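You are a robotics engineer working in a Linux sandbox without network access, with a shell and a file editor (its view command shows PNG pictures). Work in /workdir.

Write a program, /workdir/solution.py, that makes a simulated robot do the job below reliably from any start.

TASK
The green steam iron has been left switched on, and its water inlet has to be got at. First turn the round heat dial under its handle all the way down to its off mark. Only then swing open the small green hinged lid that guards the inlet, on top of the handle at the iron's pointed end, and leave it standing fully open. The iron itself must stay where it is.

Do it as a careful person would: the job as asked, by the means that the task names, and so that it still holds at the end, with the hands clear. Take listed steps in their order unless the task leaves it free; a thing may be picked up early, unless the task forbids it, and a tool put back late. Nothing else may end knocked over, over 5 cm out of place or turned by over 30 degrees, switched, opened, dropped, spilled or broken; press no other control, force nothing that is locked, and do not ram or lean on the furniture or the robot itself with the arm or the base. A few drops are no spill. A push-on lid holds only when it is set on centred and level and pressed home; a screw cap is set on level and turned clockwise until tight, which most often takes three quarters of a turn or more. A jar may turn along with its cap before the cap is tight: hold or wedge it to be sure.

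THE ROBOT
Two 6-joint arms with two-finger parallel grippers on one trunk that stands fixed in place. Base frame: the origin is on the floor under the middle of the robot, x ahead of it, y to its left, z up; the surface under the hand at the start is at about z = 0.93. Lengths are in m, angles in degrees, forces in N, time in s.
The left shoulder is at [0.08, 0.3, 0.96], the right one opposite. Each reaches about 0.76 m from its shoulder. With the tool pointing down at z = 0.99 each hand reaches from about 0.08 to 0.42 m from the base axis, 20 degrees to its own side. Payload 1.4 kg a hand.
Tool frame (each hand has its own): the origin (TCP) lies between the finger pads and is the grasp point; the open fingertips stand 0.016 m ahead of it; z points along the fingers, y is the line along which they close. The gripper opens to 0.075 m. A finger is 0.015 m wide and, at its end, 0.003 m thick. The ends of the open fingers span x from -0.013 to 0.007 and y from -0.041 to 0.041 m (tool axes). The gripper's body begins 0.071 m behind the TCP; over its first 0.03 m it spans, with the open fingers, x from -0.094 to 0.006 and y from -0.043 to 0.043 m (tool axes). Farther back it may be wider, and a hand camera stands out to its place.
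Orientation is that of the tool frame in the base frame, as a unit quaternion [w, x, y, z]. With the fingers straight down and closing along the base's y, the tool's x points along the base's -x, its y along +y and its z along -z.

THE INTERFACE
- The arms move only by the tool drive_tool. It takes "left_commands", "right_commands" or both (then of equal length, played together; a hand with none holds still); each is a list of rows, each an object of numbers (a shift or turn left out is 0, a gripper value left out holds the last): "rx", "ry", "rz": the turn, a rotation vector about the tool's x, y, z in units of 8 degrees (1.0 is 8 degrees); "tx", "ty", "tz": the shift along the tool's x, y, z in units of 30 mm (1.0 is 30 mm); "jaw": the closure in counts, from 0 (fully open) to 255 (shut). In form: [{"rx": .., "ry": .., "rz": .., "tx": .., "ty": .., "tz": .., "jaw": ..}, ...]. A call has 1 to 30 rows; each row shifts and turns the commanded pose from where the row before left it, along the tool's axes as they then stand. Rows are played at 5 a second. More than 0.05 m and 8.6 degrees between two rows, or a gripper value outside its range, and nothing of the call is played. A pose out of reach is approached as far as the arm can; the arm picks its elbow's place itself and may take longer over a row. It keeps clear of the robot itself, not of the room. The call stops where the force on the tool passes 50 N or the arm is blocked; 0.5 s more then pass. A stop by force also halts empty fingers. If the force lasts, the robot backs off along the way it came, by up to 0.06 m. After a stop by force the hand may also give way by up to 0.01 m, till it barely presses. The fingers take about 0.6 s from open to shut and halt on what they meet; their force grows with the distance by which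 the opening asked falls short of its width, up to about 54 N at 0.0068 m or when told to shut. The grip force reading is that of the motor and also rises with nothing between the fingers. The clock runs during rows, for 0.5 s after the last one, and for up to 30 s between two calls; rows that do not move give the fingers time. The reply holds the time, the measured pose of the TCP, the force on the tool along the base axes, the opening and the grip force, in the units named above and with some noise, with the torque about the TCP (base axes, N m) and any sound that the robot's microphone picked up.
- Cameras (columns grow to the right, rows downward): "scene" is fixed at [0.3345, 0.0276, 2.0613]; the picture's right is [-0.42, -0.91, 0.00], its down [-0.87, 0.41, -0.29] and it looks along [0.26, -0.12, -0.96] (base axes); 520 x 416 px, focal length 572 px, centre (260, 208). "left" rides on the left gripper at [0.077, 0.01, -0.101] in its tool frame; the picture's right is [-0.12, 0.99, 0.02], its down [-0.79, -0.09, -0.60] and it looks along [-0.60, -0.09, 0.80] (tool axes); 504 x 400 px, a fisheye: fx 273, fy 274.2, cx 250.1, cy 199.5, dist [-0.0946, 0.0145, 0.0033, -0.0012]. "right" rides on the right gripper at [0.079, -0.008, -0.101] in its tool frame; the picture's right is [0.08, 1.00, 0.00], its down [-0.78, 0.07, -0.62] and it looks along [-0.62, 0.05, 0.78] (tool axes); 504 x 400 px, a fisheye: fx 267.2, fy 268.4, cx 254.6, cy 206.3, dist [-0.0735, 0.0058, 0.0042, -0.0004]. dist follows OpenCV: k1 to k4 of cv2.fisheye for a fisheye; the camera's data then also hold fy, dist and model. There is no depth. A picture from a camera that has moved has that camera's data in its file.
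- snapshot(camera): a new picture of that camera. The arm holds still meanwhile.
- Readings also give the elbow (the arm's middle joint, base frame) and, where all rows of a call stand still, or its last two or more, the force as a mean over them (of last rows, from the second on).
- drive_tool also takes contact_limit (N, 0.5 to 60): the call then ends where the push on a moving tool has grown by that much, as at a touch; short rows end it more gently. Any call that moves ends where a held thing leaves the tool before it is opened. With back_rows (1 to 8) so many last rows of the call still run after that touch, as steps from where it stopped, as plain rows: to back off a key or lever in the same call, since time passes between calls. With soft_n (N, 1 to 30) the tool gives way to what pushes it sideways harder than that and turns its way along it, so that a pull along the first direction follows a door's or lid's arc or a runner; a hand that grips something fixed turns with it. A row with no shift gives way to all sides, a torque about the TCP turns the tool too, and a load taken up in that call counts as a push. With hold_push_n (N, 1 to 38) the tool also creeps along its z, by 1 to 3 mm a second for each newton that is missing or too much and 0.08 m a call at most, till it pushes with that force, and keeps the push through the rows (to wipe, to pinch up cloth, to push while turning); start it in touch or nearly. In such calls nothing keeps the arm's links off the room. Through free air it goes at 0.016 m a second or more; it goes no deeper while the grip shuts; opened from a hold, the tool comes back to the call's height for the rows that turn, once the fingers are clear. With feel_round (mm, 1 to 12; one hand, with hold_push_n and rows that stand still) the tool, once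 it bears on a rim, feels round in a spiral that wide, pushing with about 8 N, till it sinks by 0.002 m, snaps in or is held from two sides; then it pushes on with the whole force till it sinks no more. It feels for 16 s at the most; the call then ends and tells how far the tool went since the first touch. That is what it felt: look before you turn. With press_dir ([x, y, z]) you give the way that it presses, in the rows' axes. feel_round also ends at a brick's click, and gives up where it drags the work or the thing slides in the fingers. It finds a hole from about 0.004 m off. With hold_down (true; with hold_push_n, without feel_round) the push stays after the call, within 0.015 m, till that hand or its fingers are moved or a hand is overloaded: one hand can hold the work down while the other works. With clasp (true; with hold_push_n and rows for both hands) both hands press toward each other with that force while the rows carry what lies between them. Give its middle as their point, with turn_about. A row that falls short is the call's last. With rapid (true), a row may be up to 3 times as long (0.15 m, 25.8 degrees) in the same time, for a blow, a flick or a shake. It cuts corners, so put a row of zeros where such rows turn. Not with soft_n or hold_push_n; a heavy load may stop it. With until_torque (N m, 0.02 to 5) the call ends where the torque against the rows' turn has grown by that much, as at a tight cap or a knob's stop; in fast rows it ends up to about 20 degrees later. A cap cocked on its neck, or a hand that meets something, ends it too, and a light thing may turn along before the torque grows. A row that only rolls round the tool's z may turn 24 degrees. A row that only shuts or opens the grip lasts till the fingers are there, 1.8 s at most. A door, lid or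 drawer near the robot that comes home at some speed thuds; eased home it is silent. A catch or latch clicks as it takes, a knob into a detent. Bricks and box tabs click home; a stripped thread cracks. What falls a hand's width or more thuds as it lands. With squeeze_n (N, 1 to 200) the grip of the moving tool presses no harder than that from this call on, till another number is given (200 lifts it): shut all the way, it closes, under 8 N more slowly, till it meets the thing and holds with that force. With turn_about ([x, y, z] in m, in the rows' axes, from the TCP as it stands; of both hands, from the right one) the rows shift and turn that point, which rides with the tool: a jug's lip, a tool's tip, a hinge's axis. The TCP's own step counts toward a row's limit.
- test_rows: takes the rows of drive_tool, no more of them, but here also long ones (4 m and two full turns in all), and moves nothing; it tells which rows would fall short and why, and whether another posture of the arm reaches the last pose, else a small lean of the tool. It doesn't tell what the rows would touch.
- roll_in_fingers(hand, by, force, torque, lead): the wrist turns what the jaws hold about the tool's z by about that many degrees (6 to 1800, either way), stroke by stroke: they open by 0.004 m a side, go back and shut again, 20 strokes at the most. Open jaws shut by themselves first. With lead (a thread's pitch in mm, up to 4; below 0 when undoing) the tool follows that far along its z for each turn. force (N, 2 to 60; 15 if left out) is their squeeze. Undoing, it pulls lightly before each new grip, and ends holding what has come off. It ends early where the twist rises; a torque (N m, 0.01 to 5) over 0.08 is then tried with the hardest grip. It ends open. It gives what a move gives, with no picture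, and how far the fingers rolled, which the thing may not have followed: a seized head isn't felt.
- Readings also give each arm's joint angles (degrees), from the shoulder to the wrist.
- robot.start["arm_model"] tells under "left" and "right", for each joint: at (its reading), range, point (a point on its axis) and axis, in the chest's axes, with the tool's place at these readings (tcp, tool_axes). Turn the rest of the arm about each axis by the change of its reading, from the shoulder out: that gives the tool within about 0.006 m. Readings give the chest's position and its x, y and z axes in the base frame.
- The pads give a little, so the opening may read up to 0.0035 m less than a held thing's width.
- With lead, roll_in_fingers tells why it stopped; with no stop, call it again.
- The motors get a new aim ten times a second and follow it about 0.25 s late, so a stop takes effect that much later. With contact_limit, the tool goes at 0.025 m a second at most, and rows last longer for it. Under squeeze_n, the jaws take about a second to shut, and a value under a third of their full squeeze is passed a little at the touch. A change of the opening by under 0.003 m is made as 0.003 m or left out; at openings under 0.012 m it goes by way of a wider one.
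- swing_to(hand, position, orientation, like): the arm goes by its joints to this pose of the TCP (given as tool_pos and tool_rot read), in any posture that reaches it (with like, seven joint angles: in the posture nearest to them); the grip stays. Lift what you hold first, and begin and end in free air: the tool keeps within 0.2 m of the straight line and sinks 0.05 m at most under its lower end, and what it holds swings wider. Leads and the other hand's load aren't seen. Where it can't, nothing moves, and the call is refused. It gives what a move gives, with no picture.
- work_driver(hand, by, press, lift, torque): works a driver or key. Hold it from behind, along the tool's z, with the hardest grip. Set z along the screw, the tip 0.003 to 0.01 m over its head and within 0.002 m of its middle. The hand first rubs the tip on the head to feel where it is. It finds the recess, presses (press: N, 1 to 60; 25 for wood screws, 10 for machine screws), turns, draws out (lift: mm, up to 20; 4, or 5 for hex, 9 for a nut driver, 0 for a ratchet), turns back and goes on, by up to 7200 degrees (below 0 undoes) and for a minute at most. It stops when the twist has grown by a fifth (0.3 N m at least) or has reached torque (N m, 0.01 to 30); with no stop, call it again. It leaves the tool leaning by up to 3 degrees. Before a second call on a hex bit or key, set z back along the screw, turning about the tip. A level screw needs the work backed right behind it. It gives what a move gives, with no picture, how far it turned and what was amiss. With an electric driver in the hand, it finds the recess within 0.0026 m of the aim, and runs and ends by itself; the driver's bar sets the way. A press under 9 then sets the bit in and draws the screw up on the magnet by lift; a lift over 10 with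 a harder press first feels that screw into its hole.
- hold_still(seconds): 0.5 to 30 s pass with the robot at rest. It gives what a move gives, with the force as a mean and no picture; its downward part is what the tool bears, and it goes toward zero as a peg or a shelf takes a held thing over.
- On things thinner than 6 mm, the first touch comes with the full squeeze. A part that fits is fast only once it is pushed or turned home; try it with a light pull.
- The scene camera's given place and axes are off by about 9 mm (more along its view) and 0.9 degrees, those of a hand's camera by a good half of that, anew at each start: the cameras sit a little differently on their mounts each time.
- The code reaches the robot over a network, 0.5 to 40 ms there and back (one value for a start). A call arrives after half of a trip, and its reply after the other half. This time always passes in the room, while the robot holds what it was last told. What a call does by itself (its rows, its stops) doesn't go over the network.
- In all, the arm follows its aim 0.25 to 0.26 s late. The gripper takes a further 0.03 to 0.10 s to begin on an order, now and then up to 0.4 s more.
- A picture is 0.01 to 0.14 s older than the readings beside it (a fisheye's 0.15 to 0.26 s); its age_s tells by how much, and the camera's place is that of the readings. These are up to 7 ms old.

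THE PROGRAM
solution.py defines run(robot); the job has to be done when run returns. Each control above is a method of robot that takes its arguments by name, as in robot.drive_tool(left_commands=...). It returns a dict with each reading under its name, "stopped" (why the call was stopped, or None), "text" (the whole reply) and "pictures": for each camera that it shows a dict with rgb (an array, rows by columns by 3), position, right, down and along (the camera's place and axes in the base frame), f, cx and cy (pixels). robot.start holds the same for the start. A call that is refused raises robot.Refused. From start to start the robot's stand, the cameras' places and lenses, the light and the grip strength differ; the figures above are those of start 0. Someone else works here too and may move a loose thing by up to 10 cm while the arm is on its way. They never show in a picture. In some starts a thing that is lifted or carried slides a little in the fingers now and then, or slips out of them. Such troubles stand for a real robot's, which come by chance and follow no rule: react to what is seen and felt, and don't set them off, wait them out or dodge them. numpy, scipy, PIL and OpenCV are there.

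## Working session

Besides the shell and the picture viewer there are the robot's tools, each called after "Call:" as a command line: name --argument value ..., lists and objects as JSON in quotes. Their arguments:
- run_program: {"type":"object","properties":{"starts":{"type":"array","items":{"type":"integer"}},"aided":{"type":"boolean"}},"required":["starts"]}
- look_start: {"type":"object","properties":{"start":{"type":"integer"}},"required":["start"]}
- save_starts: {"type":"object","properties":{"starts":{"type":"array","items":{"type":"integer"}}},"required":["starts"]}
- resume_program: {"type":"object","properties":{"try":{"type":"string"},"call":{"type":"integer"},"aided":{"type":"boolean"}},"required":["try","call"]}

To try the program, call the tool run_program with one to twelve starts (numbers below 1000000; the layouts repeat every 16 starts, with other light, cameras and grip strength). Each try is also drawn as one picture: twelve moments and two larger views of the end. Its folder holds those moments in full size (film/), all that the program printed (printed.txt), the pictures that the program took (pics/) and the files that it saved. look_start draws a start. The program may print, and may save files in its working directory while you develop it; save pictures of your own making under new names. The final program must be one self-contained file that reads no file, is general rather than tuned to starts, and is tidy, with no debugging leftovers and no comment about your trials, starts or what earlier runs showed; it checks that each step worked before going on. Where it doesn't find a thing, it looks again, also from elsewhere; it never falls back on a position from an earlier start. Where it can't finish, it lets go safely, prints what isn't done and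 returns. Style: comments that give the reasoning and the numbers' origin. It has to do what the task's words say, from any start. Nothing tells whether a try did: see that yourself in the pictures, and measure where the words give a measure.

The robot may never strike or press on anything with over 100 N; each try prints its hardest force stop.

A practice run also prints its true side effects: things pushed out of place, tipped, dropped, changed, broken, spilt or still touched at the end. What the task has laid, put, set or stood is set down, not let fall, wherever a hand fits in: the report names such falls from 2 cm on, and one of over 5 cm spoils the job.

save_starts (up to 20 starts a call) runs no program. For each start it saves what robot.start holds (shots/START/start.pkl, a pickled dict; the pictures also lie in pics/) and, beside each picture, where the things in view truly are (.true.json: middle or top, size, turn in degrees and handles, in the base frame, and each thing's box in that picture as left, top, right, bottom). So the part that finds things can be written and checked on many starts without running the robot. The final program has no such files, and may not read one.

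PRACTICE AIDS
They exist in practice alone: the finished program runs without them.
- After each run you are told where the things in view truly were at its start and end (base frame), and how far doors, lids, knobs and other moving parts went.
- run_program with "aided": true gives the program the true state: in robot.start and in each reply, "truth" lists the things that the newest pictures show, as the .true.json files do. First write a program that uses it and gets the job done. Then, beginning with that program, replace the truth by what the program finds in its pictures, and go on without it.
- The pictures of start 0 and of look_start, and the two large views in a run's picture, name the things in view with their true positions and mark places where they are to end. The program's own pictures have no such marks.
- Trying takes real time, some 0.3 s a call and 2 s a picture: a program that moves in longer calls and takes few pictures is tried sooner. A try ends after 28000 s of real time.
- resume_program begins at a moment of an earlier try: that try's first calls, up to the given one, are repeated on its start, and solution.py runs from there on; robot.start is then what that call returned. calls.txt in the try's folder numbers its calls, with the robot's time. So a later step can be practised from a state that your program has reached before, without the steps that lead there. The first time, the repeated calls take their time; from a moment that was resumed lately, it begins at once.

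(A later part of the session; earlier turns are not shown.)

View /workdir/m0.png

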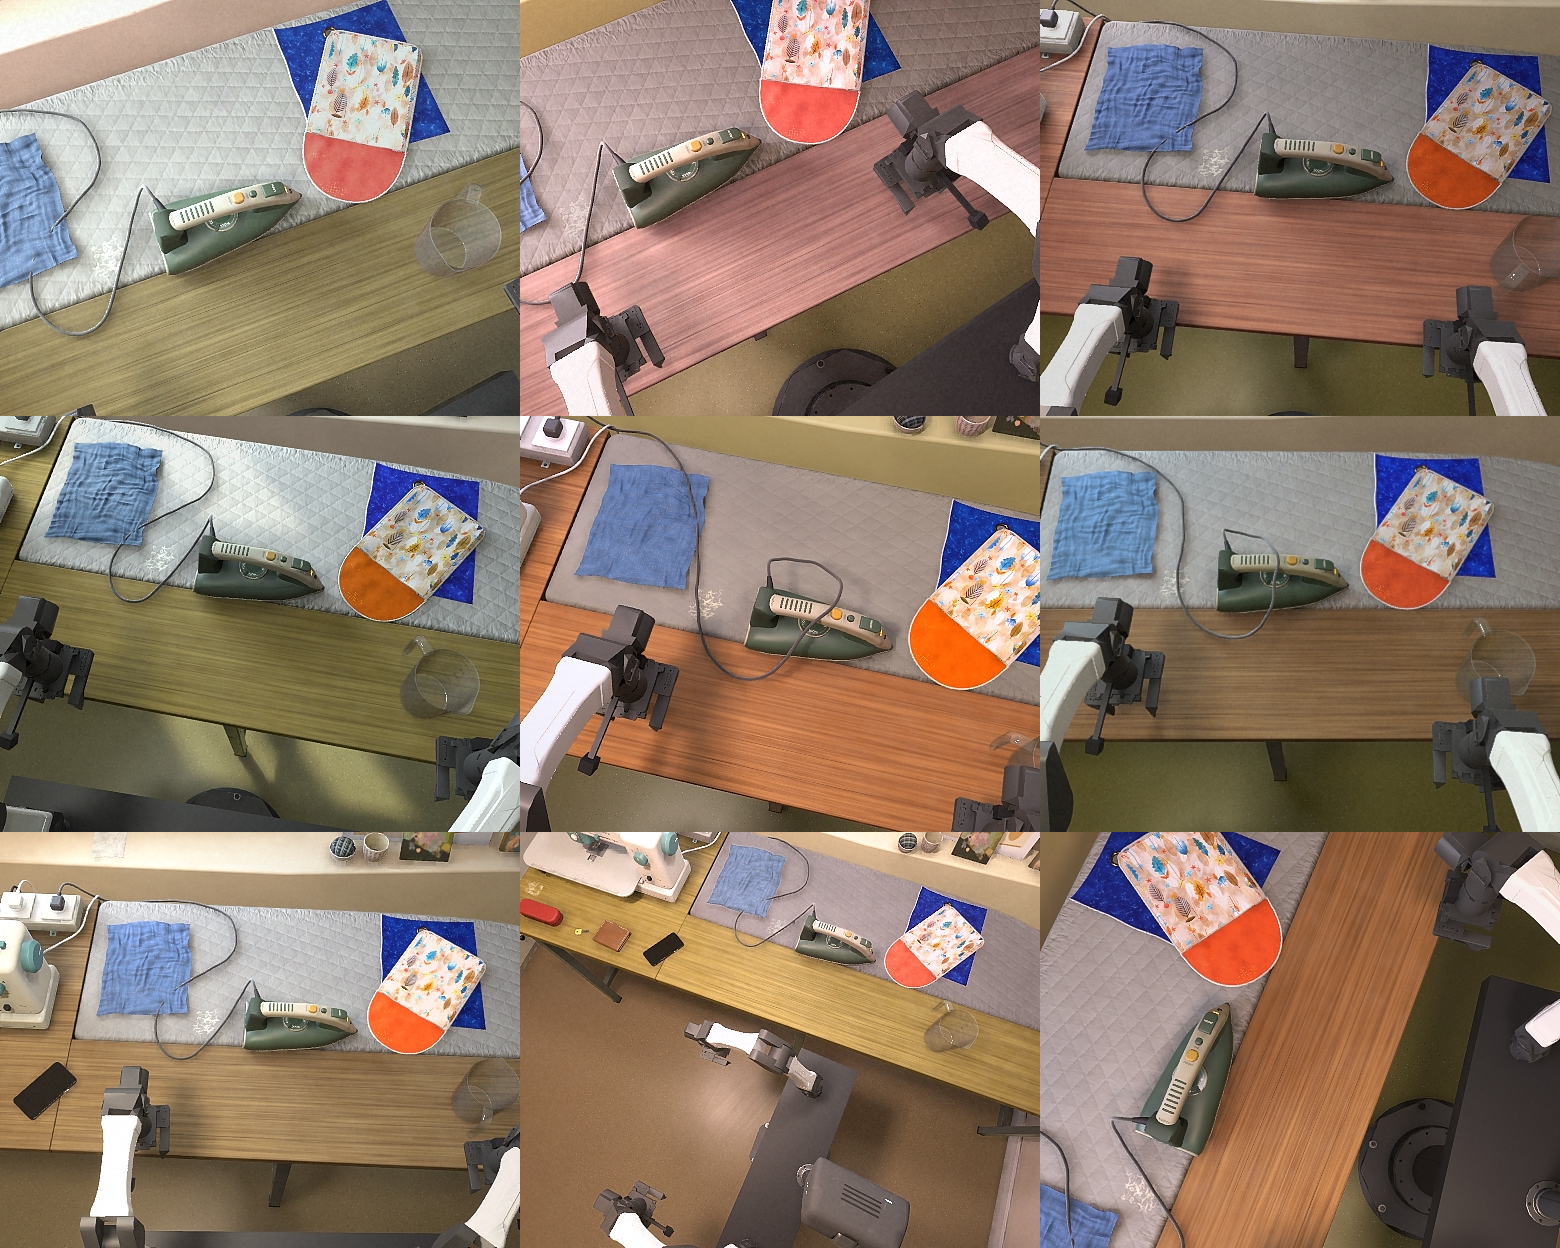

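View /workdir/m1.png

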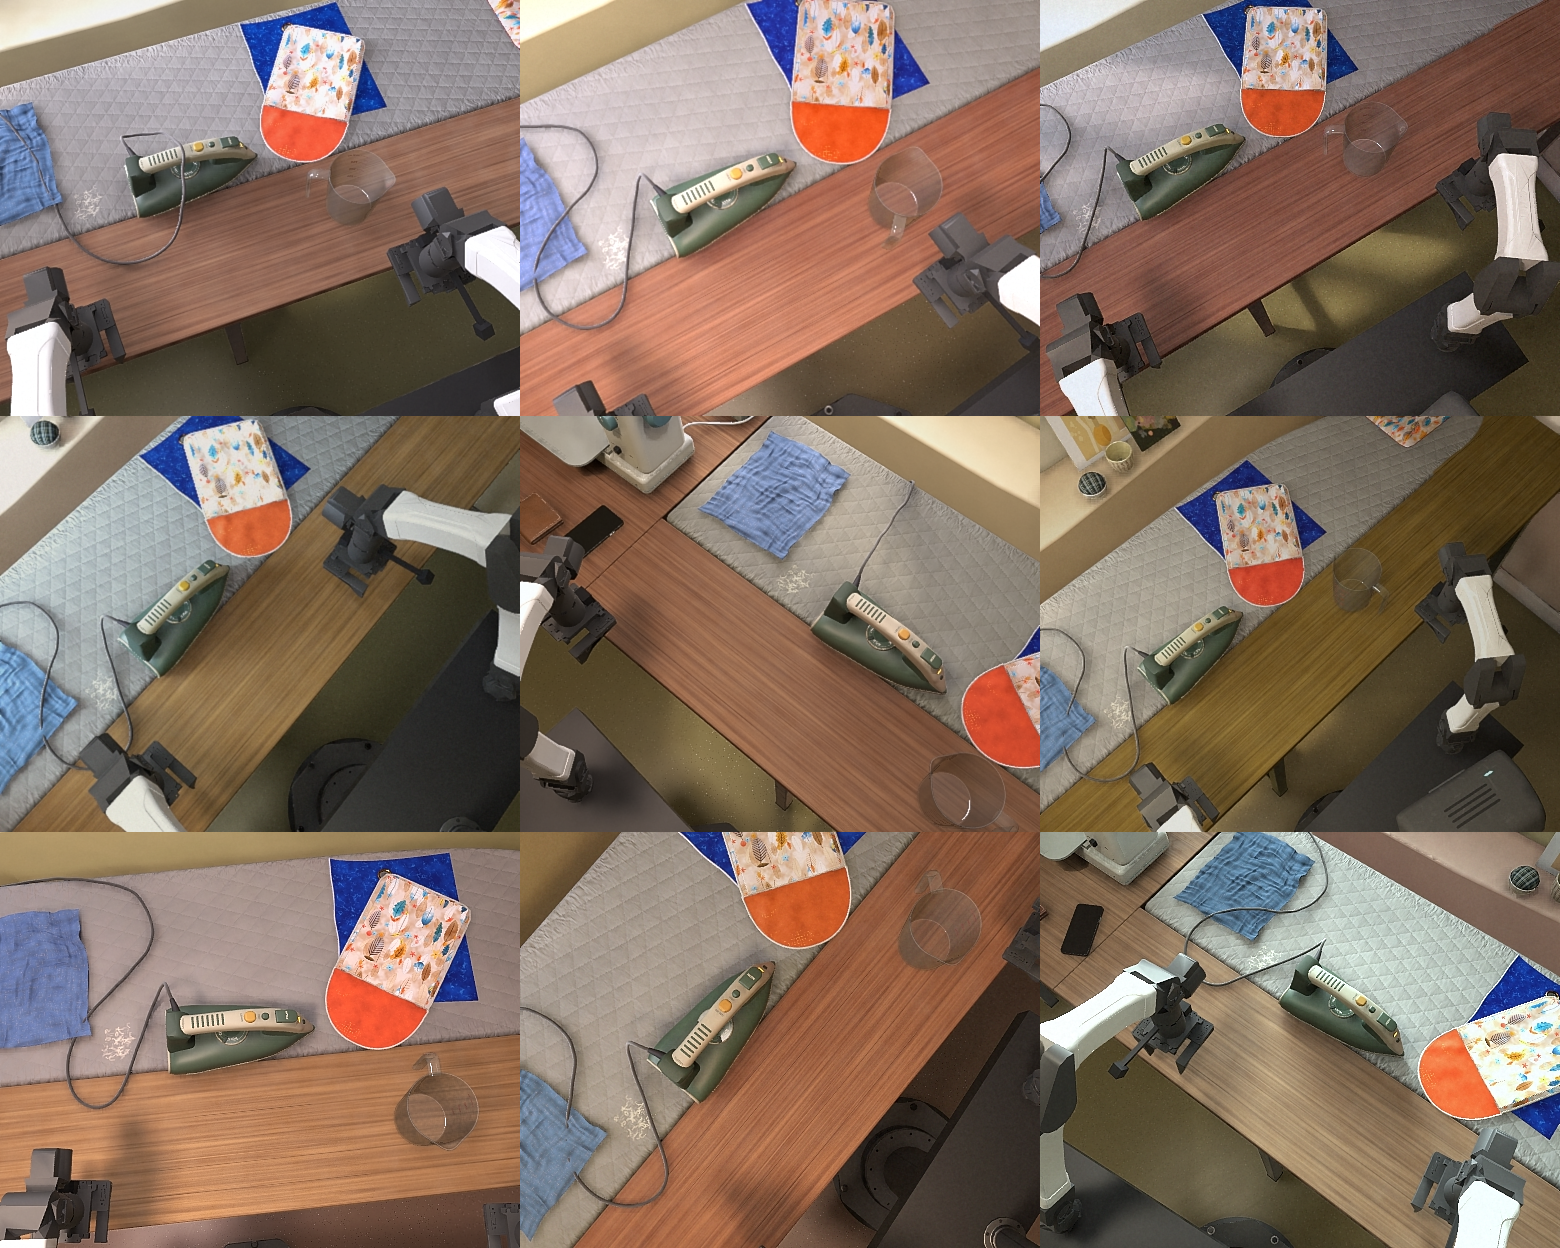

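```bash
cd /workdir && cat > crop.py <<'E'
import pickle, json, numpy as np, cv2
ims=[]
for s in [0,1,4,5,8,9,13,15,16]:
    d=pickle.load(open(f'shots/{s}/start.pkl','rb'))
    t=json.load(open(f'shots/{s}/pics/000_scene.true.json'))
    b=t['things'][0]['box']; cx=(b[0]+b[2])//2; cy=(b[1]+b[3])//2
    im=d['pictures']['scene']['rgb'][:,:,::-1]
    c=cv2.getRectSubPix(np.ascontiguousarray(im),(180,150),(cx,cy-10))
    ims.append(cv2.resize(c,None,fx=3.3,fy=3.3,interpolation=cv2.INTER_CUBIC))
cv2.imwrite('m0.png',np.vstack([np.hstack(ims[i*3:i*3+3]) for i in range(3)]))
E
python3 crop.py
```

```text
(no output)
```

View /workdir/m0.png

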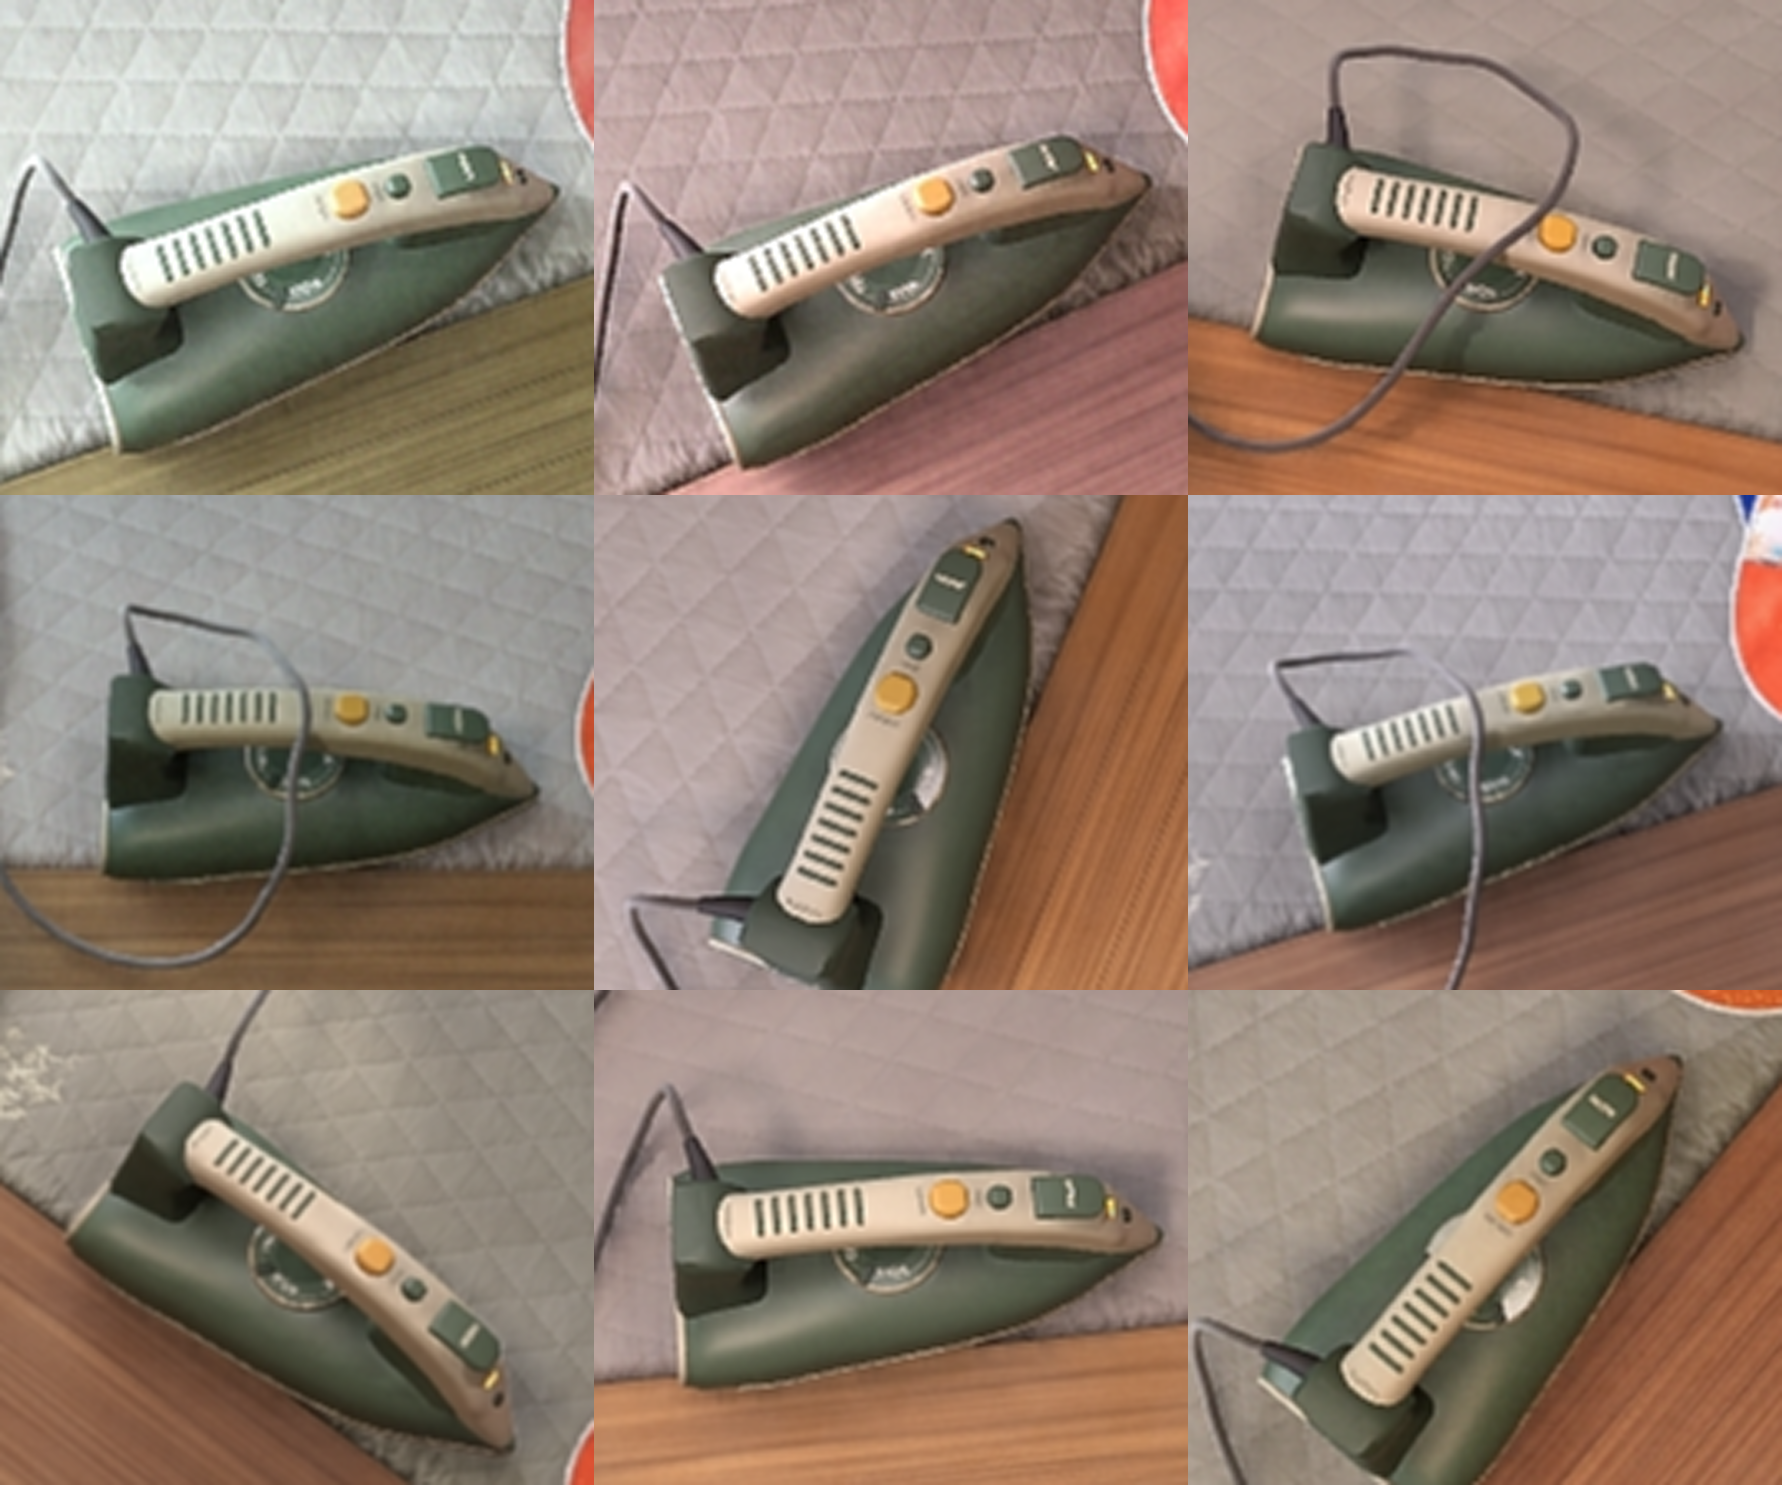

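Call:
look_start --start 7

```text
t: 0.0
left_tool_pos: [0.3971, 0.3, 0.8858]
left_tool_rot: [0.001, 0.005, 1.0, 0.003]
left_wrist_force: [0.2, -0.4, -0.9]
left_moment: [0.0, 0.0, -0.04]
left_gripper_width: 0.0749
left_grip_force: 0.0
left_joint angles: [0.3, 26.6, 0.0, 93.2, 60.1, 90.4, -0.3]
left_elbow: [0.198, 0.2991, 1.196]
right_tool_pos: [0.3978, -0.3004, 0.8842]
right_tool_rot: [0.002, -0.004, 1.0, -0.004]
right_wrist_force: [-0.1, 0.6, 0.3]
right_moment: [-0.01, -0.01, 0.0]
right_gripper_width: 0.0749
right_grip_force: 0.0
right_joint angles: [0.1, 26.7, 0.0, 93.4, 59.7, 90.4, -0.2]
right_elbow: [0.1992, -0.3001, 1.1958]
chest position: [-0.0, 0.0002, 0.9601]
chest axes: [[1.0, 0.0, 0.0], [0.0, 1.0, 0.0], [0.0, 0.0, 1.0]]
pictures: runs/002_start7/pics/000_scene.png, runs/002_start7/pics/000_right.png, runs/002_start7/pics/000_left.png
```

```bash
cd /workdir && python3 -c "
import cv2,numpy as np
a=[cv2.imread(f'shots/7/pics/000_{n}.png') for n in ('scene','right','left')]
a[0]=cv2.resize(a[0],(1008,806),interpolation=cv2.INTER_CUBIC)
cv2.imwrite('m0.png',np.vstack([a[0],np.hstack(a[1:])]))
import pickle
for s in (1,7,13):
  d=pickle.load(open(f'shots/{s}/start.pkl','rb'))
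  print(d['arm_model'])
"
```

```text
{'left': {'at': [0.32, 26.76, 0.0, 93.15, 59.71, 89.58, -0.22], 'range': [[-148.0, 173.0], [-88.0, 118.0], [0.0, 0.0], [2.0, 175.0], [-88.0, 88.0], [2.0, 178.0], [-118.0, 118.0]], 'point': [[0.06, 0.3, -0.0409], [0.08, 0.2999, 0.0], [0.08, 0.2999, 0.0], [0.1989, 0.2992, 0.2357], [0.4411, 0.2979, 0.1655], [0.4811, 0.2977, 0.0918], [0.4419, 0.2976, 0.0562]], 'axis': [[0.0, 0.0, -1.0], [0.0056, 1.0, 0.0], [0.0, 0.0, 0.0], [0.0056, 1.0, 0.0], [0.0056, 1.0, 0.0], [1.0, -0.0056, 0.0065], [-0.0064, 0.0073, 1.0]], 'slides': [False, False, False, False, False, False, False], 'tcp': [0.3987, 0.2971, -0.075], 'tool_axes': [[-0.9999, 0.0094, -0.0065], [0.0094, 0.9999, -0.0073], [0.0064, -0.0073, -1.0]]}, 'right': {'at': [-0.33, 26.72, 0.0, 93.35, 59.9, 89.83, -0.28], 'range': [[-148.0, 173.0], [-88.0, 118.0], [0.0, 0.0], [2.0, 175.0], [-88.0, 88.0], [2.0, 178.0], [-118.0, 118.0]], 'point': [[0.06, -0.3, -0.0409], [0.08, -0.3001, 0.0], [0.08, -0.3001, 0.0], [0.1987, -0.3008, 0.2358], [0.4408, -0.3022, 0.165], [0.4803, -0.3024, 0.091], [0.4408, -0.3021, 0.0557]], 'axis': [[0.0, 0.0, 1.0], [0.0058, 1.0, 0.0], [0.0, 0.0, 0.0], [0.0058, 1.0, 0.0], [0.0058, 1.0, 0.0], [-1.0, 0.0058, -0.0006], [0.0006, 0.0029, -1.0]], 'slides': [False, False, False, False, False, False, False], 'tcp': [0.3969, -0.3017, -0.0753], 'tool_axes': [[-1.0, 0.0009, -0.0006], [0.0009, 1.0, 0.0029], [0.0006, 0.0029, -1.0]]}}
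{'left': {'at': [0.25, 26.63, 0.0, 93.2, 60.08, 90.43, -0.32], 'range': [[-148.0, 173.0], [-88.0, 118.0], [0.0, 0.0], [2.0, 175.0], [-88.0, 88.0], [2.0, 178.0], [-118.0, 118.0]], 'point': [[0.06, 0.3, -0.0409], [0.08, 0.2999, 0.0], [0.08, 0.2999, 0.0], [0.1983, 0.2994, 0.236], [0.4407, 0.2983, 0.1662], [0.4803, 0.2981, 0.0923], [0.4409, 0.2986, 0.0569]], 'axis': [[0.0, 0.0, -1.0], [0.0044, 1.0, 0.0], [0.0, 0.0, 0.0], [0.0044, 1.0, 0.0], [0.0044, 1.0, 0.0], [1.0, -0.0044, 0.0017], [-0.0017, -0.0075, 1.0]], 'slides': [False, False, False, False, False, False, False], 'tcp': [0.3971, 0.3, -0.0742], 'tool_axes': [[-1.0, 0.01, -0.0017], [0.01, 0.9999, 0.0075], [0.0017, 0.0075, -1.0]]}, 'right': {'at': [0.15, 26.72, 0.0, 93.38, 59.68, 90.36, -0.21], 'range': [[-148.0, 173.0], [-88.0, 118.0], [0.0, 0.0], [2.0, 175.0], [-88.0, 88.0], [2.0, 178.0], [-118.0, 118.0]], 'point': [[0.06, -0.3, -0.0409], [0.08, -0.2999, 0.0], [0.08, -0.2999, 0.0], [0.1987, -0.2996, 0.2358], [0.4408, -0.299, 0.1649], [0.4805, -0.2989, 0.091], [0.4412, -0.2993, 0.0556]], 'axis': [[0.0, 0.0, 1.0], [-0.0025, 1.0, 0.0], [0.0, 0.0, 0.0], [-0.0025, 1.0, 0.0], [-0.0025, 1.0, 0.0], [-1.0, -0.0025, -0.0039], [0.004, -0.0062, -1.0]], 'slides': [False, False, False, False, False, False, False], 'tcp': [0.3977, -0.3003, -0.0756], 'tool_axes': [[-1.0, -0.0061, -0.0039], [-0.0061, 1.0, -0.0063], [0.004, -0.0062, -1.0]]}}
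{'left': {'at': [-36.19, 1.34, 0.0, 90.79, 87.48, 90.42, -35.96], 'range': [[-148.0, 173.0], [-88.0, 118.0], [0.0, 0.0], [2.0, 175.0], [-88.0, 88.0], [2.0, 178.0], [-118.0, 118.0]], 'point': [[0.06, 0.3, -0.0409], [0.0762, 0.3118, 0.0], [0.0762, 0.3118, 0.0], [0.0811, 0.3154, 0.2639], [0.2805, 0.4613, 0.3148], [0.3128, 0.4849, 0.2411], [0.281, 0.462, 0.2055]], 'axis': [[0.0, 0.0, -1.0], [-0.5904, 0.8071, 0.0], [0.0, 0.0, 0.0], [-0.5904, 0.8071, 0.0], [-0.5904, 0.8071, 0.0], [0.8071, 0.5904, 0.0069], [-0.0012, -0.0101, 0.9999]], 'slides': [False, False, False, False, False, False, False], 'tcp': [0.2371, 0.4631, 0.0745], 'tool_axes': [[-1.0, -0.004, -0.0013], [-0.004, 0.9999, 0.01], [0.0012, 0.0101, -0.9999]]}, 'right': {'at': [-15.36, 7.29, 0.0, 119.11, 53.38, 90.42, -15.96], 'range': [[-148.0, 173.0], [-88.0, 118.0], [0.0, 0.0], [2.0, 175.0], [-88.0, 88.0], [2.0, 178.0], [-118.0, 118.0]], 'point': [[0.06, -0.3, -0.0409], [0.0793, -0.3053, 0.0], [0.0793, -0.3053, 0.0], [0.1116, -0.3141, 0.2619], [0.3361, -0.3758, 0.1648], [0.3744, -0.3864, 0.0909], [0.3364, -0.3762, 0.0555]], 'axis': [[0.0, 0.0, 1.0], [0.2649, 0.9643, 0.0], [0.0, 0.0, 0.0], [0.2649, 0.9643, 0.0], [0.2649, 0.9643, 0.0], [-0.9643, 0.2649, -0.0039], [0.0018, -0.0081, -1.0]], 'slides': [False, False, False, False, False, False, False], 'tcp': [0.2927, -0.3777, -0.0756], 'tool_axes': [[-0.9999, -0.0105, -0.0018], [-0.0105, 0.9999, -0.0081], [0.0018, -0.0081, -1.0]]}}
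```

View /workdir/m0.png

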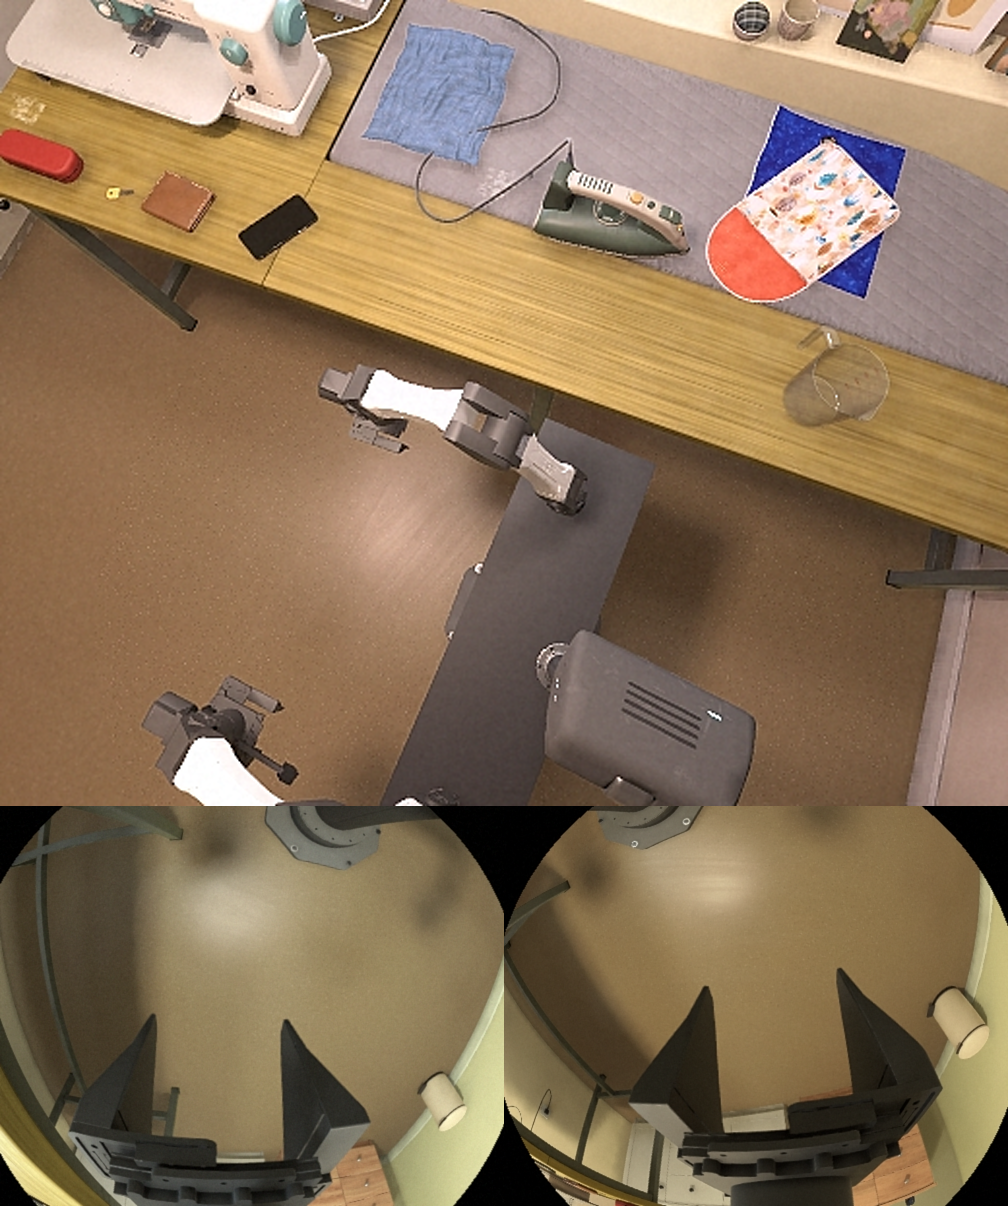

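```bash
mkdir -p /workdir/dev && cd /workdir && cat > dev/lib0.py <<'E'
import numpy as np, cv2, pickle
from scipy.spatial.transform import Rotation as Rot
UP=np.array([0,0,1.])
def unit(v):
    v=np.asarray(v,float); return v/np.linalg.norm(v)
def rotm(v): return Rot.from_rotvec(v).as_matrix()
def rotv(R): return Rot.from_matrix(R).as_rotvec()
def q2R(q): return Rot.from_quat([q[1],q[2],q[3],q[0]]).as_matrix()
def aim(heading,pitch,roll=0.):
    h,p=np.radians([heading,pitch])
    z=np.array([np.cos(h)*np.cos(p),np.sin(h)*np.cos(p),-np.sin(p)])
    y=np.array([-np.sin(h),np.cos(h),0])
    return np.column_stack([np.cross(y,z),y,z])@rotm([0,0,np.radians(roll)])
class Kin:
    def __init__(s,start,hand):
        m=start['arm_model'][hand]; k=[0,1,3,4,5,6]; s.k=k
        c=np.array(start['chest position'])
        s.at=np.radians(m['at'])[k]; s.rng=np.radians(m['range'])[k]
        s.pt=np.array(m['point'])[k]+c; s.ax=np.array([unit(a) for a in np.array(m['axis'])[k]])
        s.tcp=np.array(m['tcp'])+c
        u,_,vt=np.linalg.svd(np.array(m['tool_axes']).T); s.R=u@vt
    def fk(s,q,full=False):
        R=np.eye(3); t=np.zeros(3); P=[];A=[]
        for i in range(6):
            P.append(R@s.pt[i]+t); A.append(R@s.ax[i])
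            Ri=cv2.Rodrigues(s.ax[i]*(q[i]-s.at[i]))[0]
            t=t+R@(s.pt[i]-Ri@s.pt[i]); R=R@Ri
        p=R@s.tcp+t
        return (p,R@s.R,np.array(P),np.array(A)) if full else (p,R@s.R)
    def ik(s,p,R,q0):
        q=np.array(q0,float)
        for it in range(80):
            pp,RR,P,A=s.fk(q,True)
            e=np.r_[p-pp,0.2*cv2.Rodrigues(R@RR.T)[0].ravel()]
            if np.linalg.norm(e)<1e-5: break
            J=np.vstack([np.cross(A,pp-P).T,0.2*A.T])
            dq=np.linalg.solve(J.T@J+1e-4*np.eye(6),J.T@e)
            dq*=min(1,0.3/np.abs(dq).max())
            q=np.clip(q+dq,s.rng[:,0],s.rng[:,1])
        return q,np.linalg.norm(e)
class Arm:
    def __init__(s,robot,hand):
        s.r=robot; s.h=hand; s.last=robot.start; s.log=[]
        s.p,s.R=s.pose()
    def pose(s):
        return np.array(s.last[s.h+'_tool_pos']),q2R(s.last[s.h+'_tool_rot'])
    def rows(s,way,step=0.03,turn=7.,jaw=None):
        rows=[];p,R=s.p,s.R
        for p1,R1 in way:
            p1=np.array(p1,float)
            w=rotv(R.T@R1); n=int(max(1,np.ceil(np.linalg.norm(p1-p)/step),np.ceil(np.degrees(np.linalg.norm(w))/turn)))
            d=(p1-p)/n
            for i in range(n):
                t=R.T@d/0.03; r=np.degrees(w/n)/8
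                row=dict(tx=t[0],ty=t[1],tz=t[2],rx=r[0],ry=r[1],rz=r[2]); row={k:float(v) for k,v in row.items()}
                if jaw is not None: row['jaw']=jaw
                rows.append(row); R=R@rotm(w/n)
            p,R=p1,R1
        return rows
    def go(s,way,step=0.03,turn=7.,jaw=None,rest=0,tag='',**kw):
        rows=s.rows(way,step,turn,jaw)+[dict(tx=0.)]*rest
        for i in range(0,len(rows),30):
            s.last=s.r.drive_tool(**{s.h+'_commands':rows[i:i+30]},**kw)
            if s.last['stopped']: break
        s.p,s.R=np.array(way[-1][0],float),way[-1][1]
        p,R=s.pose(); L=s.last; h=s.h
        print(tag,'t',L['t'],'cmd',np.round(s.p,4),'err mm',np.round((p-s.p)*1e3,1),'deg',np.round(np.degrees(rotv(R@s.R.T)),1),'F',L[h+'_wrist_force'],'M',L[h+'_moment'],'w',L[h+'_gripper_width'],'g',L[h+'_grip_force'],'q',L[h+'_joint angles'],'STOP' if L['stopped'] else '',L['stopped'] or '',[ (k,L[k]) for k in L if 'sound' in k or 'heard' in k])
        s.log.append(dict(kind='go',tag=tag,cmd=(s.p.copy(),s.R.copy()),rep={k:v for k,v in L.items() if k!='pictures'}))
        return s.last
    def snap(s,cam=None,tag=''):
        r=s.r.snapshot(camera=cam or s.h); s.log.append(dict(kind='snap',tag=tag,cam=cam or s.h,rep=r,cmd=(s.p.copy(),s.R.copy()),prev={k:v for k,v in s.last.items() if k!='pictures'})); return r
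    def save(s,name='log.pkl'):
        pickle.dump(dict(start=s.r.start,log=s.log),open(name,'wb'))
def truth(start):
    T={t['name']:t for t in start['truth']} if isinstance(start['truth'],list) else {t['name']:t for t in start['truth']['things']}
    d=np.array(T['iron heat dial']['pivot']); l=np.array(T['iron filler lid']['pivot'])
    a=np.array(T['iron filler lid']['axis']); u=unit(np.cross(UP,a))
    if u@(l-d)<0:u=-u
    return d,u,np.linalg.norm(l-d)/0.1032,T
E
cat > dev/reach.py <<'E'
import sys; sys.path.insert(0,'dev')
from lib0 import *
import json
for s in [0,1,4,7,9,11]:
    d=pickle.load(open(f'shots/{s}/start.pkl','rb')); d['truth']=json.load(open(f'shots/{s}/pics/000_scene.true.json'))
    c,u,sc,T=truth(d)
    n=np.cross(UP,u); h0=np.degrees(np.arctan2(n[1],n[0]))
    print(s,c,sc,h0)
    for hand in ('right','left'):
        K=Kin(d,hand)
        for pitch in (20,30,45,60):
            out=[]
            for dh in (-60,-45,-30,-15,0,15,30,45,60):
                q0=K.at.copy(); v=c-K.pt[0]; q0[0]=np.arctan2(v[1],v[0])*K.ax[0][2]; q0[1:]=np.radians([50,60,0,90,0])
                q,e=K.ik(c,aim(h0+dh,pitch),q0)
                out.append('%4d/%3d'%(e*1e3,np.degrees(q[2])))
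            print('  ',hand,pitch,' '.join(out))
E
python3 dev/reach.py
```

```text
0 [ 0.679 -0.03   0.994] 0.9992372849997488 -5.767888897914144
   right 20  117/ 19   76/ 19   40/ 19   10/ 19    0/ 45    0/ 58    0/ 61    0/ 57    0/ 43
   right 30  114/ 13   86/ 11   59/  8   32/  3   11/  2    0/ 27    0/ 35    0/ 25   12/  2
   right 45  138/  2  111/  2   86/  2   57/ 30   44/ 29   38/ 28   37/ 27   38/ 28   45/ 30
   right 60  137/  2  111/ 29   99/ 29   89/ 29   81/ 29   76/ 29   75/ 29   76/ 29   81/ 29
   left 20   17/  5    0/ 29    0/ 44    0/ 44    0/ 30   16/  5   42/  9   69/ 12  112/  5
   left 30   40/  6   22/ 25   13/ 25   13/ 25   22/ 25   39/  8   62/  2   92/  2  129/  6
   left 45   72/ 27   61/ 27   54/ 27   54/ 27   60/ 27   72/ 27   89/ 27  117/ 23  141/  2
   left 60  106/ 28  100/ 28   96/ 28   96/ 28   99/ 28  106/ 28  116/ 28  129/ 28  143/ 27
1 [0.682 0.047 0.911] 0.9174775573304425 -6.34019174590991
   right 20  144/ 19  102/ 19   66/ 19   34/ 23    6/  7    0/ 43    0/ 51    0/ 50    0/ 38
   right 30  141/ 11  113/  9   82/  6   51/  2   27/  2   10/ 26    1/ 13    2/ 13   15/ 19
   right 45  155/  2  127/  2  101/  2   74/ 28   61/ 25   49/ 26   44/ 26   45/ 26   52/ 26
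   right 60  153/  2  125/ 29  118/ 27  105/ 27   95/ 27   89/ 27   86/ 27   86/ 27   90/ 27
   left 20    0/ 39    0/ 61    0/ 71    0/ 73    0/ 70    0/ 60    0/ 34   28/ 23   60/ 28
   left 30   12/ 20    0/ 41    0/ 54    0/ 58    0/ 54    0/ 39   14/ 19   44/ 19   79/ 19
   left 45   43/  2   28/  6   18/  9   15/ 10   19/  9   29/  5   45/  2   68/  3   94/  5
   left 60   74/ 26   63/ 27   59/ 27   58/ 27   59/ 27   64/ 28   76/ 25   92/ 22  104/  2
4 [0.652 0.044 0.878] 0.8912095162074627 2.2906100426385296
   right 20  103/ 26   61/ 26   25/ 27    0/ 33    0/ 58    0/ 67    0/ 69    0/ 65    0/ 53
   right 30  114/ 19   76/ 19   42/ 19   13/ 27    0/ 37    0/ 51    0/ 54    0/ 48    0/ 28
   right 45  118/  8   92/  3   65/  2   45/  2   26/ 29   20/ 24   18/ 23   22/ 25   29/ 29
   right 60  120/  2  104/  2   80/ 29   70/ 29   62/ 29   58/ 29   56/ 29   58/ 29   64/ 29
   left 20    0/ 72    0/ 82    0/ 86    0/ 84    0/ 78    0/ 65    0/ 34   35/  8   82/  4
   left 30    0/ 58    0/ 69    0/ 74    0/ 73    0/ 66    0/ 50   11/  2   43/ 27   74/ 29
   left 45    7/  6    0/ 33    0/ 41    0/ 39    0/ 23   15/ 10   33/ 12   61/ 19   89/ 19
   left 60   45/  2   38/  2   34/  2   35/  2   40/  2   49/  2   60/  2   76/  5   92/  8
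7 [ 0.201 -0.835  1.01 ] 1.0049061638048604 -86.56636963754949
   right 20   13/  9    0/ 65    0/ 85    0/ 96    0/102    0/103    0/100    0/ 92    0/ 77
   right 30   20/ 24    0/ 47    0/ 71    0/ 83    0/ 89    0/ 90    0/ 86    0/ 78    0/ 62
   right 45   35/  2   12/  3    0/ 39    0/ 55    0/ 62    0/ 63    0/ 59    0/ 49    0/ 13
   right 60   51/ 22   34/ 20   27/ 21   18/ 22   13/ 23   12/ 23   15/ 23   22/ 22   29/ 20
   left 20  426/ 25  409/ 25  396/ 25  387/ 25  383/ 25  384/ 25  391/ 25  402/ 25  417/ 25
   left 30  433/ 25  418/ 25  406/ 25  398/ 25  395/ 25  396/ 25  402/ 25  412/ 25  425/ 25
   left 45  447/ 25  435/ 25  426/ 25  420/ 25  417/ 25  418/ 25  423/ 25  430/ 25  441/ 25
   left 60  463/ 25  456/ 25  450/ 25  446/ 25  444/ 25  445/ 25  448/ 25  452/ 25  459/ 25
9 [0.722 0.035 0.884] 0.8912095162074627 -2.2906100426385296
   right 20  129/ 12  100/ 10   71/  8   42/  3   18/  2    2/ 13    0/ 26    3/ 10   20/  2
   right 30  154/  5  116/  2   85/  2   58/  2   38/ 26   25/ 25   21/ 25   26/ 25   39/ 27
   right 45  158/  2  133/  3  103/ 27   88/ 25   73/ 25   64/ 25   62/ 25   65/ 25   75/ 25
   right 60  149/ 28  145/ 25  131/ 25  120/ 25  111/ 25  106/ 25  105/ 25  107/ 25  112/ 25
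   left 20   12/ 24    0/ 39    0/ 52    0/ 53    0/ 46    1/ 13   30/ 19   62/ 19   99/ 19
   left 30   31/  2   12/  4    0/ 13    0/ 24    6/  7   22/  2   47/  3   76/  8  104/ 11
   left 45   62/ 26   49/ 25   41/ 25   40/ 25   45/ 25   57/ 25   67/ 29   96/  2  121/  2
   left 60   94/ 27   86/ 27   82/ 27   81/ 27   84/ 27   91/ 27  100/ 27  113/ 27  117/ 29
11 [0.7   0.047 0.994] 1.0041583961159286 1.1457628381751033
   right 20  134/  8  104/  5   70/  2   43/  2   20/ 29    8/ 25    4/ 18   12/ 25   29/  7
   right 30  153/  2  119/  2   89/  2   61/ 27   45/ 25   34/ 25   32/ 25   37/ 25   51/ 25
   right 45  166/  2  130/ 28  116/ 25   98/ 25   84/ 25   76/ 25   74/ 25   78/ 25   89/ 25
   right 60  171/ 26  155/ 26  142/ 26  131/ 26  123/ 26  118/ 26  117/ 26  119/ 26  125/ 26
   left 20    5/ 20    0/ 44    0/ 53    0/ 53    0/ 43    7/  6   35/ 19   67/ 19  104/ 19
   left 30   29/  2   12/ 25    2/ 13    2/ 13   12/ 26   30/  2   54/  2   86/  6  117/  9
   left 45   61/ 28   50/ 28   44/ 28   44/ 28   50/ 28   61/ 28   78/ 28  107/  2  133/  2
   left 60   95/ 29   89/ 29   85/ 29   85/ 29   89/ 29   95/ 29  105/ 29  117/ 29  129/ 29
```

```bash
cd /workdir && cat > dev/e1.py <<'E'
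def joint_way(K,qa,qb):
    n=int(np.ceil(np.abs(qb-qa).max()/np.radians(6)))+1
    return [K.fk(qa+(qb-qa)*(i+1)/n) for i in range(n)]
def run(robot):
    c,u,sc,T=truth(robot.start)
    print(robot.start['truth'])
    n=np.cross(UP,u); h0=np.degrees(np.arctan2(n[1],n[0]))
    A=Arm(robot,'right'); K=Kin(robot.start,'right')
    A.go([(A.p+[0,0,0.12],aim(0,75)),(A.p+[0.05,0,0.3],aim(0,30))],tag='lift')
    print(A.last['text']); print(list(A.last), list(A.last['pictures']))
    q=np.radians(A.last['right_joint angles'])[K.k]
    views=[ # a(u), b(n), z, heading, pitch, roll
     (0,-0.16,0.12,0,40,0),
     (0,-0.12,0.06,0,45,0),
     (0,-0.08,0.05,0,45,0),
     (0,-0.06,0.03,0,45,0),
     (0,-0.06,0.02,0,30,0),
     (0,-0.06,0.035,0,20,0),
     (0.09,-0.06,0.07,0,30,0),
     (0.09,-0.05,0.09,0,45,0),
     (0.05,-0.1,0.08,10,30,-60),
     (0.0,-0.08,0.04,10,25,-90),
     (0.0,-0.06,0.02,10,5,-90),
     (0.11,-0.05,0.05,10,0,-90),
     (0.11,-0.04,0.08,20,35,-90),
     (0.17,-0.03,0.08,45,25,-90),
     (0.05,-0.05,0.14,15,45,-110),
     (0.0,-0.12,0.10,0,30,0),
     (0.0,-0.08,0.04,-15,25,90),
     (0.0,-0.06,0.02,-15,5,90),
     (0.11,-0.06,0.05,-10,0,90),
     (0.11,-0.04,0.08,0,35,90),
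     (0.16,-0.04,0.06,45,15,90),
     (0.0,-0.05,0.14,-10,40,110),
     (0,-0.16,0.12,0,40,0)]
    for i,(a,b,z,h,p,r) in enumerate(views):
        q1,e=K.ik(c+a*u+b*n+z*UP,aim(h0+h,p,r),q)
        if e>0.002: print(i,'unreach',e); continue
        A.go(joint_way(K,q,q1) if i==0 else [K.fk(q1)],tag=f'v{i}',rest=1); q=q1
        A.snap(tag=f'v{i}')
        if i in (3,5,10): A.snap('scene')
    A.go([(A.p,A.R)],jaw=255,rest=3); A.snap()
    A.save()
E
cat dev/lib0.py dev/e1.py > solution.py
```

```text
(no output)
```

Call:
run_program --starts '[7]' --aided true

```text
start 7: the program ran to its end; ended at 48 s after 48 calls; force stops 0; side effects: none; picture: runs/003_start7/film.png
truly, at the start (base frame, m): iron heat dial middle [0.202, -0.835, 1.012], turned to 90.0 degrees (shut 0.0, open 270.0); iron filler lid middle [0.092, -0.841, 1.058], turned to 15.0 degrees (shut 0.0, open 85.0)
truly, at the end (base frame, m): iron heat dial middle [0.201, -0.84, 1.012], turned to 90.0 degrees (shut 0.0, open 270.0); iron filler lid middle [0.091, -0.848, 1.058], turned to 14.9 degrees (shut 0.0, open 85.0); iron steam button middle [0.161, -0.843, 1.076], slid to -0.0 (shut 0.0, open 0.005); iron spray button middle [0.132, -0.845, 1.07], slid to -0.0 (shut 0.0, open 0.005); steam iron middle [0.183, -0.842, 1.012], turned -176.0 degrees
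truly, parts that move: iron heat dial turns from 0 (shut) to 270 (open) degrees: 90 at the start, 90 to 90 on the way, 90 at the end; iron filler lid turns from 0 (shut) to 85 (open) degrees: 15 at the start, 14.9 to 15 on the way, 14.9 at the end; iron steam button slides from 0 (shut) to 5 (open) mm: -0 at the start, -0 to -0 on the way, -0 at the end; iron spray button slides from 0 (shut) to 5 (open) mm: -0 at the start, -0 to -0 on the way, -0 at the end
 deg [-0.  -0.5 -0.1] F [-0.7, -0.1, 1.1] M [0.06, -0.02, 0.02] w 0.0749 g 0.1 q [-64.3, 0.0, 0.0, 119.3, -4.0, 101.0, -84.4]   []
v10 t 23.0 cmd [ 0.1974 -0.7751  1.03  ] err mm [0.1 3.3 5.4] deg [-0.2 -0.5  0. ] F [-0.7, 4.4, 3.1] M [0.25, 0.03, 0.0] w 0.0749 g 0.0 q [-64.7, 10.3, 0.0, 134.1, -49.6, 101.8, -88.7]   []
v11 t 24.5 cmd [ 0.0882 -0.7917  1.06  ] err mm [-1.4  0.8 -4.5] deg [ 0.9 -0.1 -0.5] F [1.2, -3.7, 0.2] M [0.07, -0.02, -0.04] w 0.0749 g 0.0 q [-84.1, 7.3, 0.0, 136.6, -53.1, 83.0, -89.8]   []
v12 t 26.5 cmd [ 0.0888 -0.8017  1.09  ] err mm [-1.5  2.1 -0.9] deg [-0.1 -0.  -0.3] F [0.6, 1.0, -2.1] M [-0.09, 0.01, -0.04] w 0.0749 g 0.0 q [-87.7, 5.6, 0.0, 96.9, 24.2, 73.1, -102.3]   []
13 unreach 0.050101862178800353
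v14 t 27.8 cmd [ 0.1481 -0.7881  1.15  ] err mm [-2.7  2.8  0. ] deg [-0.1 -0.5 -0.3] F [-0.1, -1.8, 2.3] M [0.09, -0.06, -0.02] w 0.0749 g 0.1 q [-76.6, 11.4, 0.0, 71.4, 52.0, 86.4, -113.0]   []
v15 t 32.2 cmd [ 0.1938 -0.7152  1.11  ] err mm [ 0.1 -2.  -3.8] deg [0.7 0.3 0.1] F [1.4, -3.4, 1.2] M [0.07, 0.01, 0.04] w 0.0749 g 0.1 q [-66.9, -1.8, 0.0, 95.4, 28.6, 106.8, 10.2]   []
v16 t 35.7 cmd [ 0.1962 -0.7551  1.05  ] err mm [-1.5  0.   4.3] deg [-0.1 -0.3 -0.1] F [-1.2, 0.5, 0.9] M [0.04, 0.02, 0.02] w 0.0749 g 0.0 q [-67.9, -1.4, 0.0, 119.8, 0.8, 120.1, 106.0]   []
v17 t 37.1 cmd [ 0.1974 -0.7751  1.03  ] err mm [0.1 2.  4.8] deg [-0.2 -0.5  0.2] F [-1.0, 2.6, 3.4] M [0.23, 0.01, 0.04] w 0.0749 g 0.1 q [-67.2, 9.2, 0.0, 135.1, -48.3, 123.9, 93.8]   []
v18 t 38.6 cmd [ 0.0876 -0.7817  1.06  ] err mm [-0.4 -0.8 -3.5] deg [ 0.8 -0.2 -0.1] F [0.0, -4.6, -0.5] M [0.1, -0.03, -0.04] w 0.0749 g 0.0 q [-89.5, 5.6, 0.0, 138.4, -53.2, 97.1, 90.2]   []
v19 t 40.6 cmd [ 0.0888 -0.8017  1.09  ] err mm [-0.3  1.6 -0.6] deg [-0.   0.2 -0.4] F [0.9, 4.5, -2.4] M [-0.06, 0.0, -0.04] w 0.0749 g 0.0 q [-93.5, 7.5, 0.0, 95.0, 22.6, 84.8, 86.1]   []
v20 t 42.9 cmd [ 0.0389 -0.8047  1.07  ] err mm [0.3 1.7 0.4] deg [ 0.2  0.  -0.5] F [3.3, 0.7, -0.5] M [0.01, 0.06, -0.09] w 0.0749 g 0.1 q [-111.6, 30.0, 0.0, 80.4, 17.6, 25.2, 54.8]   []
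21 unreach 0.030026482191500004
v22 t 46.1 cmd [ 0.1914 -0.6753  1.13  ] err mm [-0.7 -2.1 -5.1] deg [ 0.8 -0.2 -0. ] F [0.2, 0.6, -3.2] M [-0.09, -0.08, 0.0] w 0.0749 g 0.1 q [-66.1, -0.5, 0.0, 82.6, 50.5, 105.3, 13.9]   []
 t 47.8 cmd [ 0.1914 -0.6753  1.13  ] err mm [-0.7 -2.  -5.1] deg [ 0.8 -0.   0.2] F [0.4, -0.5, -0.5] M [-0.05, -0.11, 0.0] w 0.0 g 37.9 q [-66.0, -0.5, 0.0, 82.6, 50.5, 105.3, 13.7]   []
```

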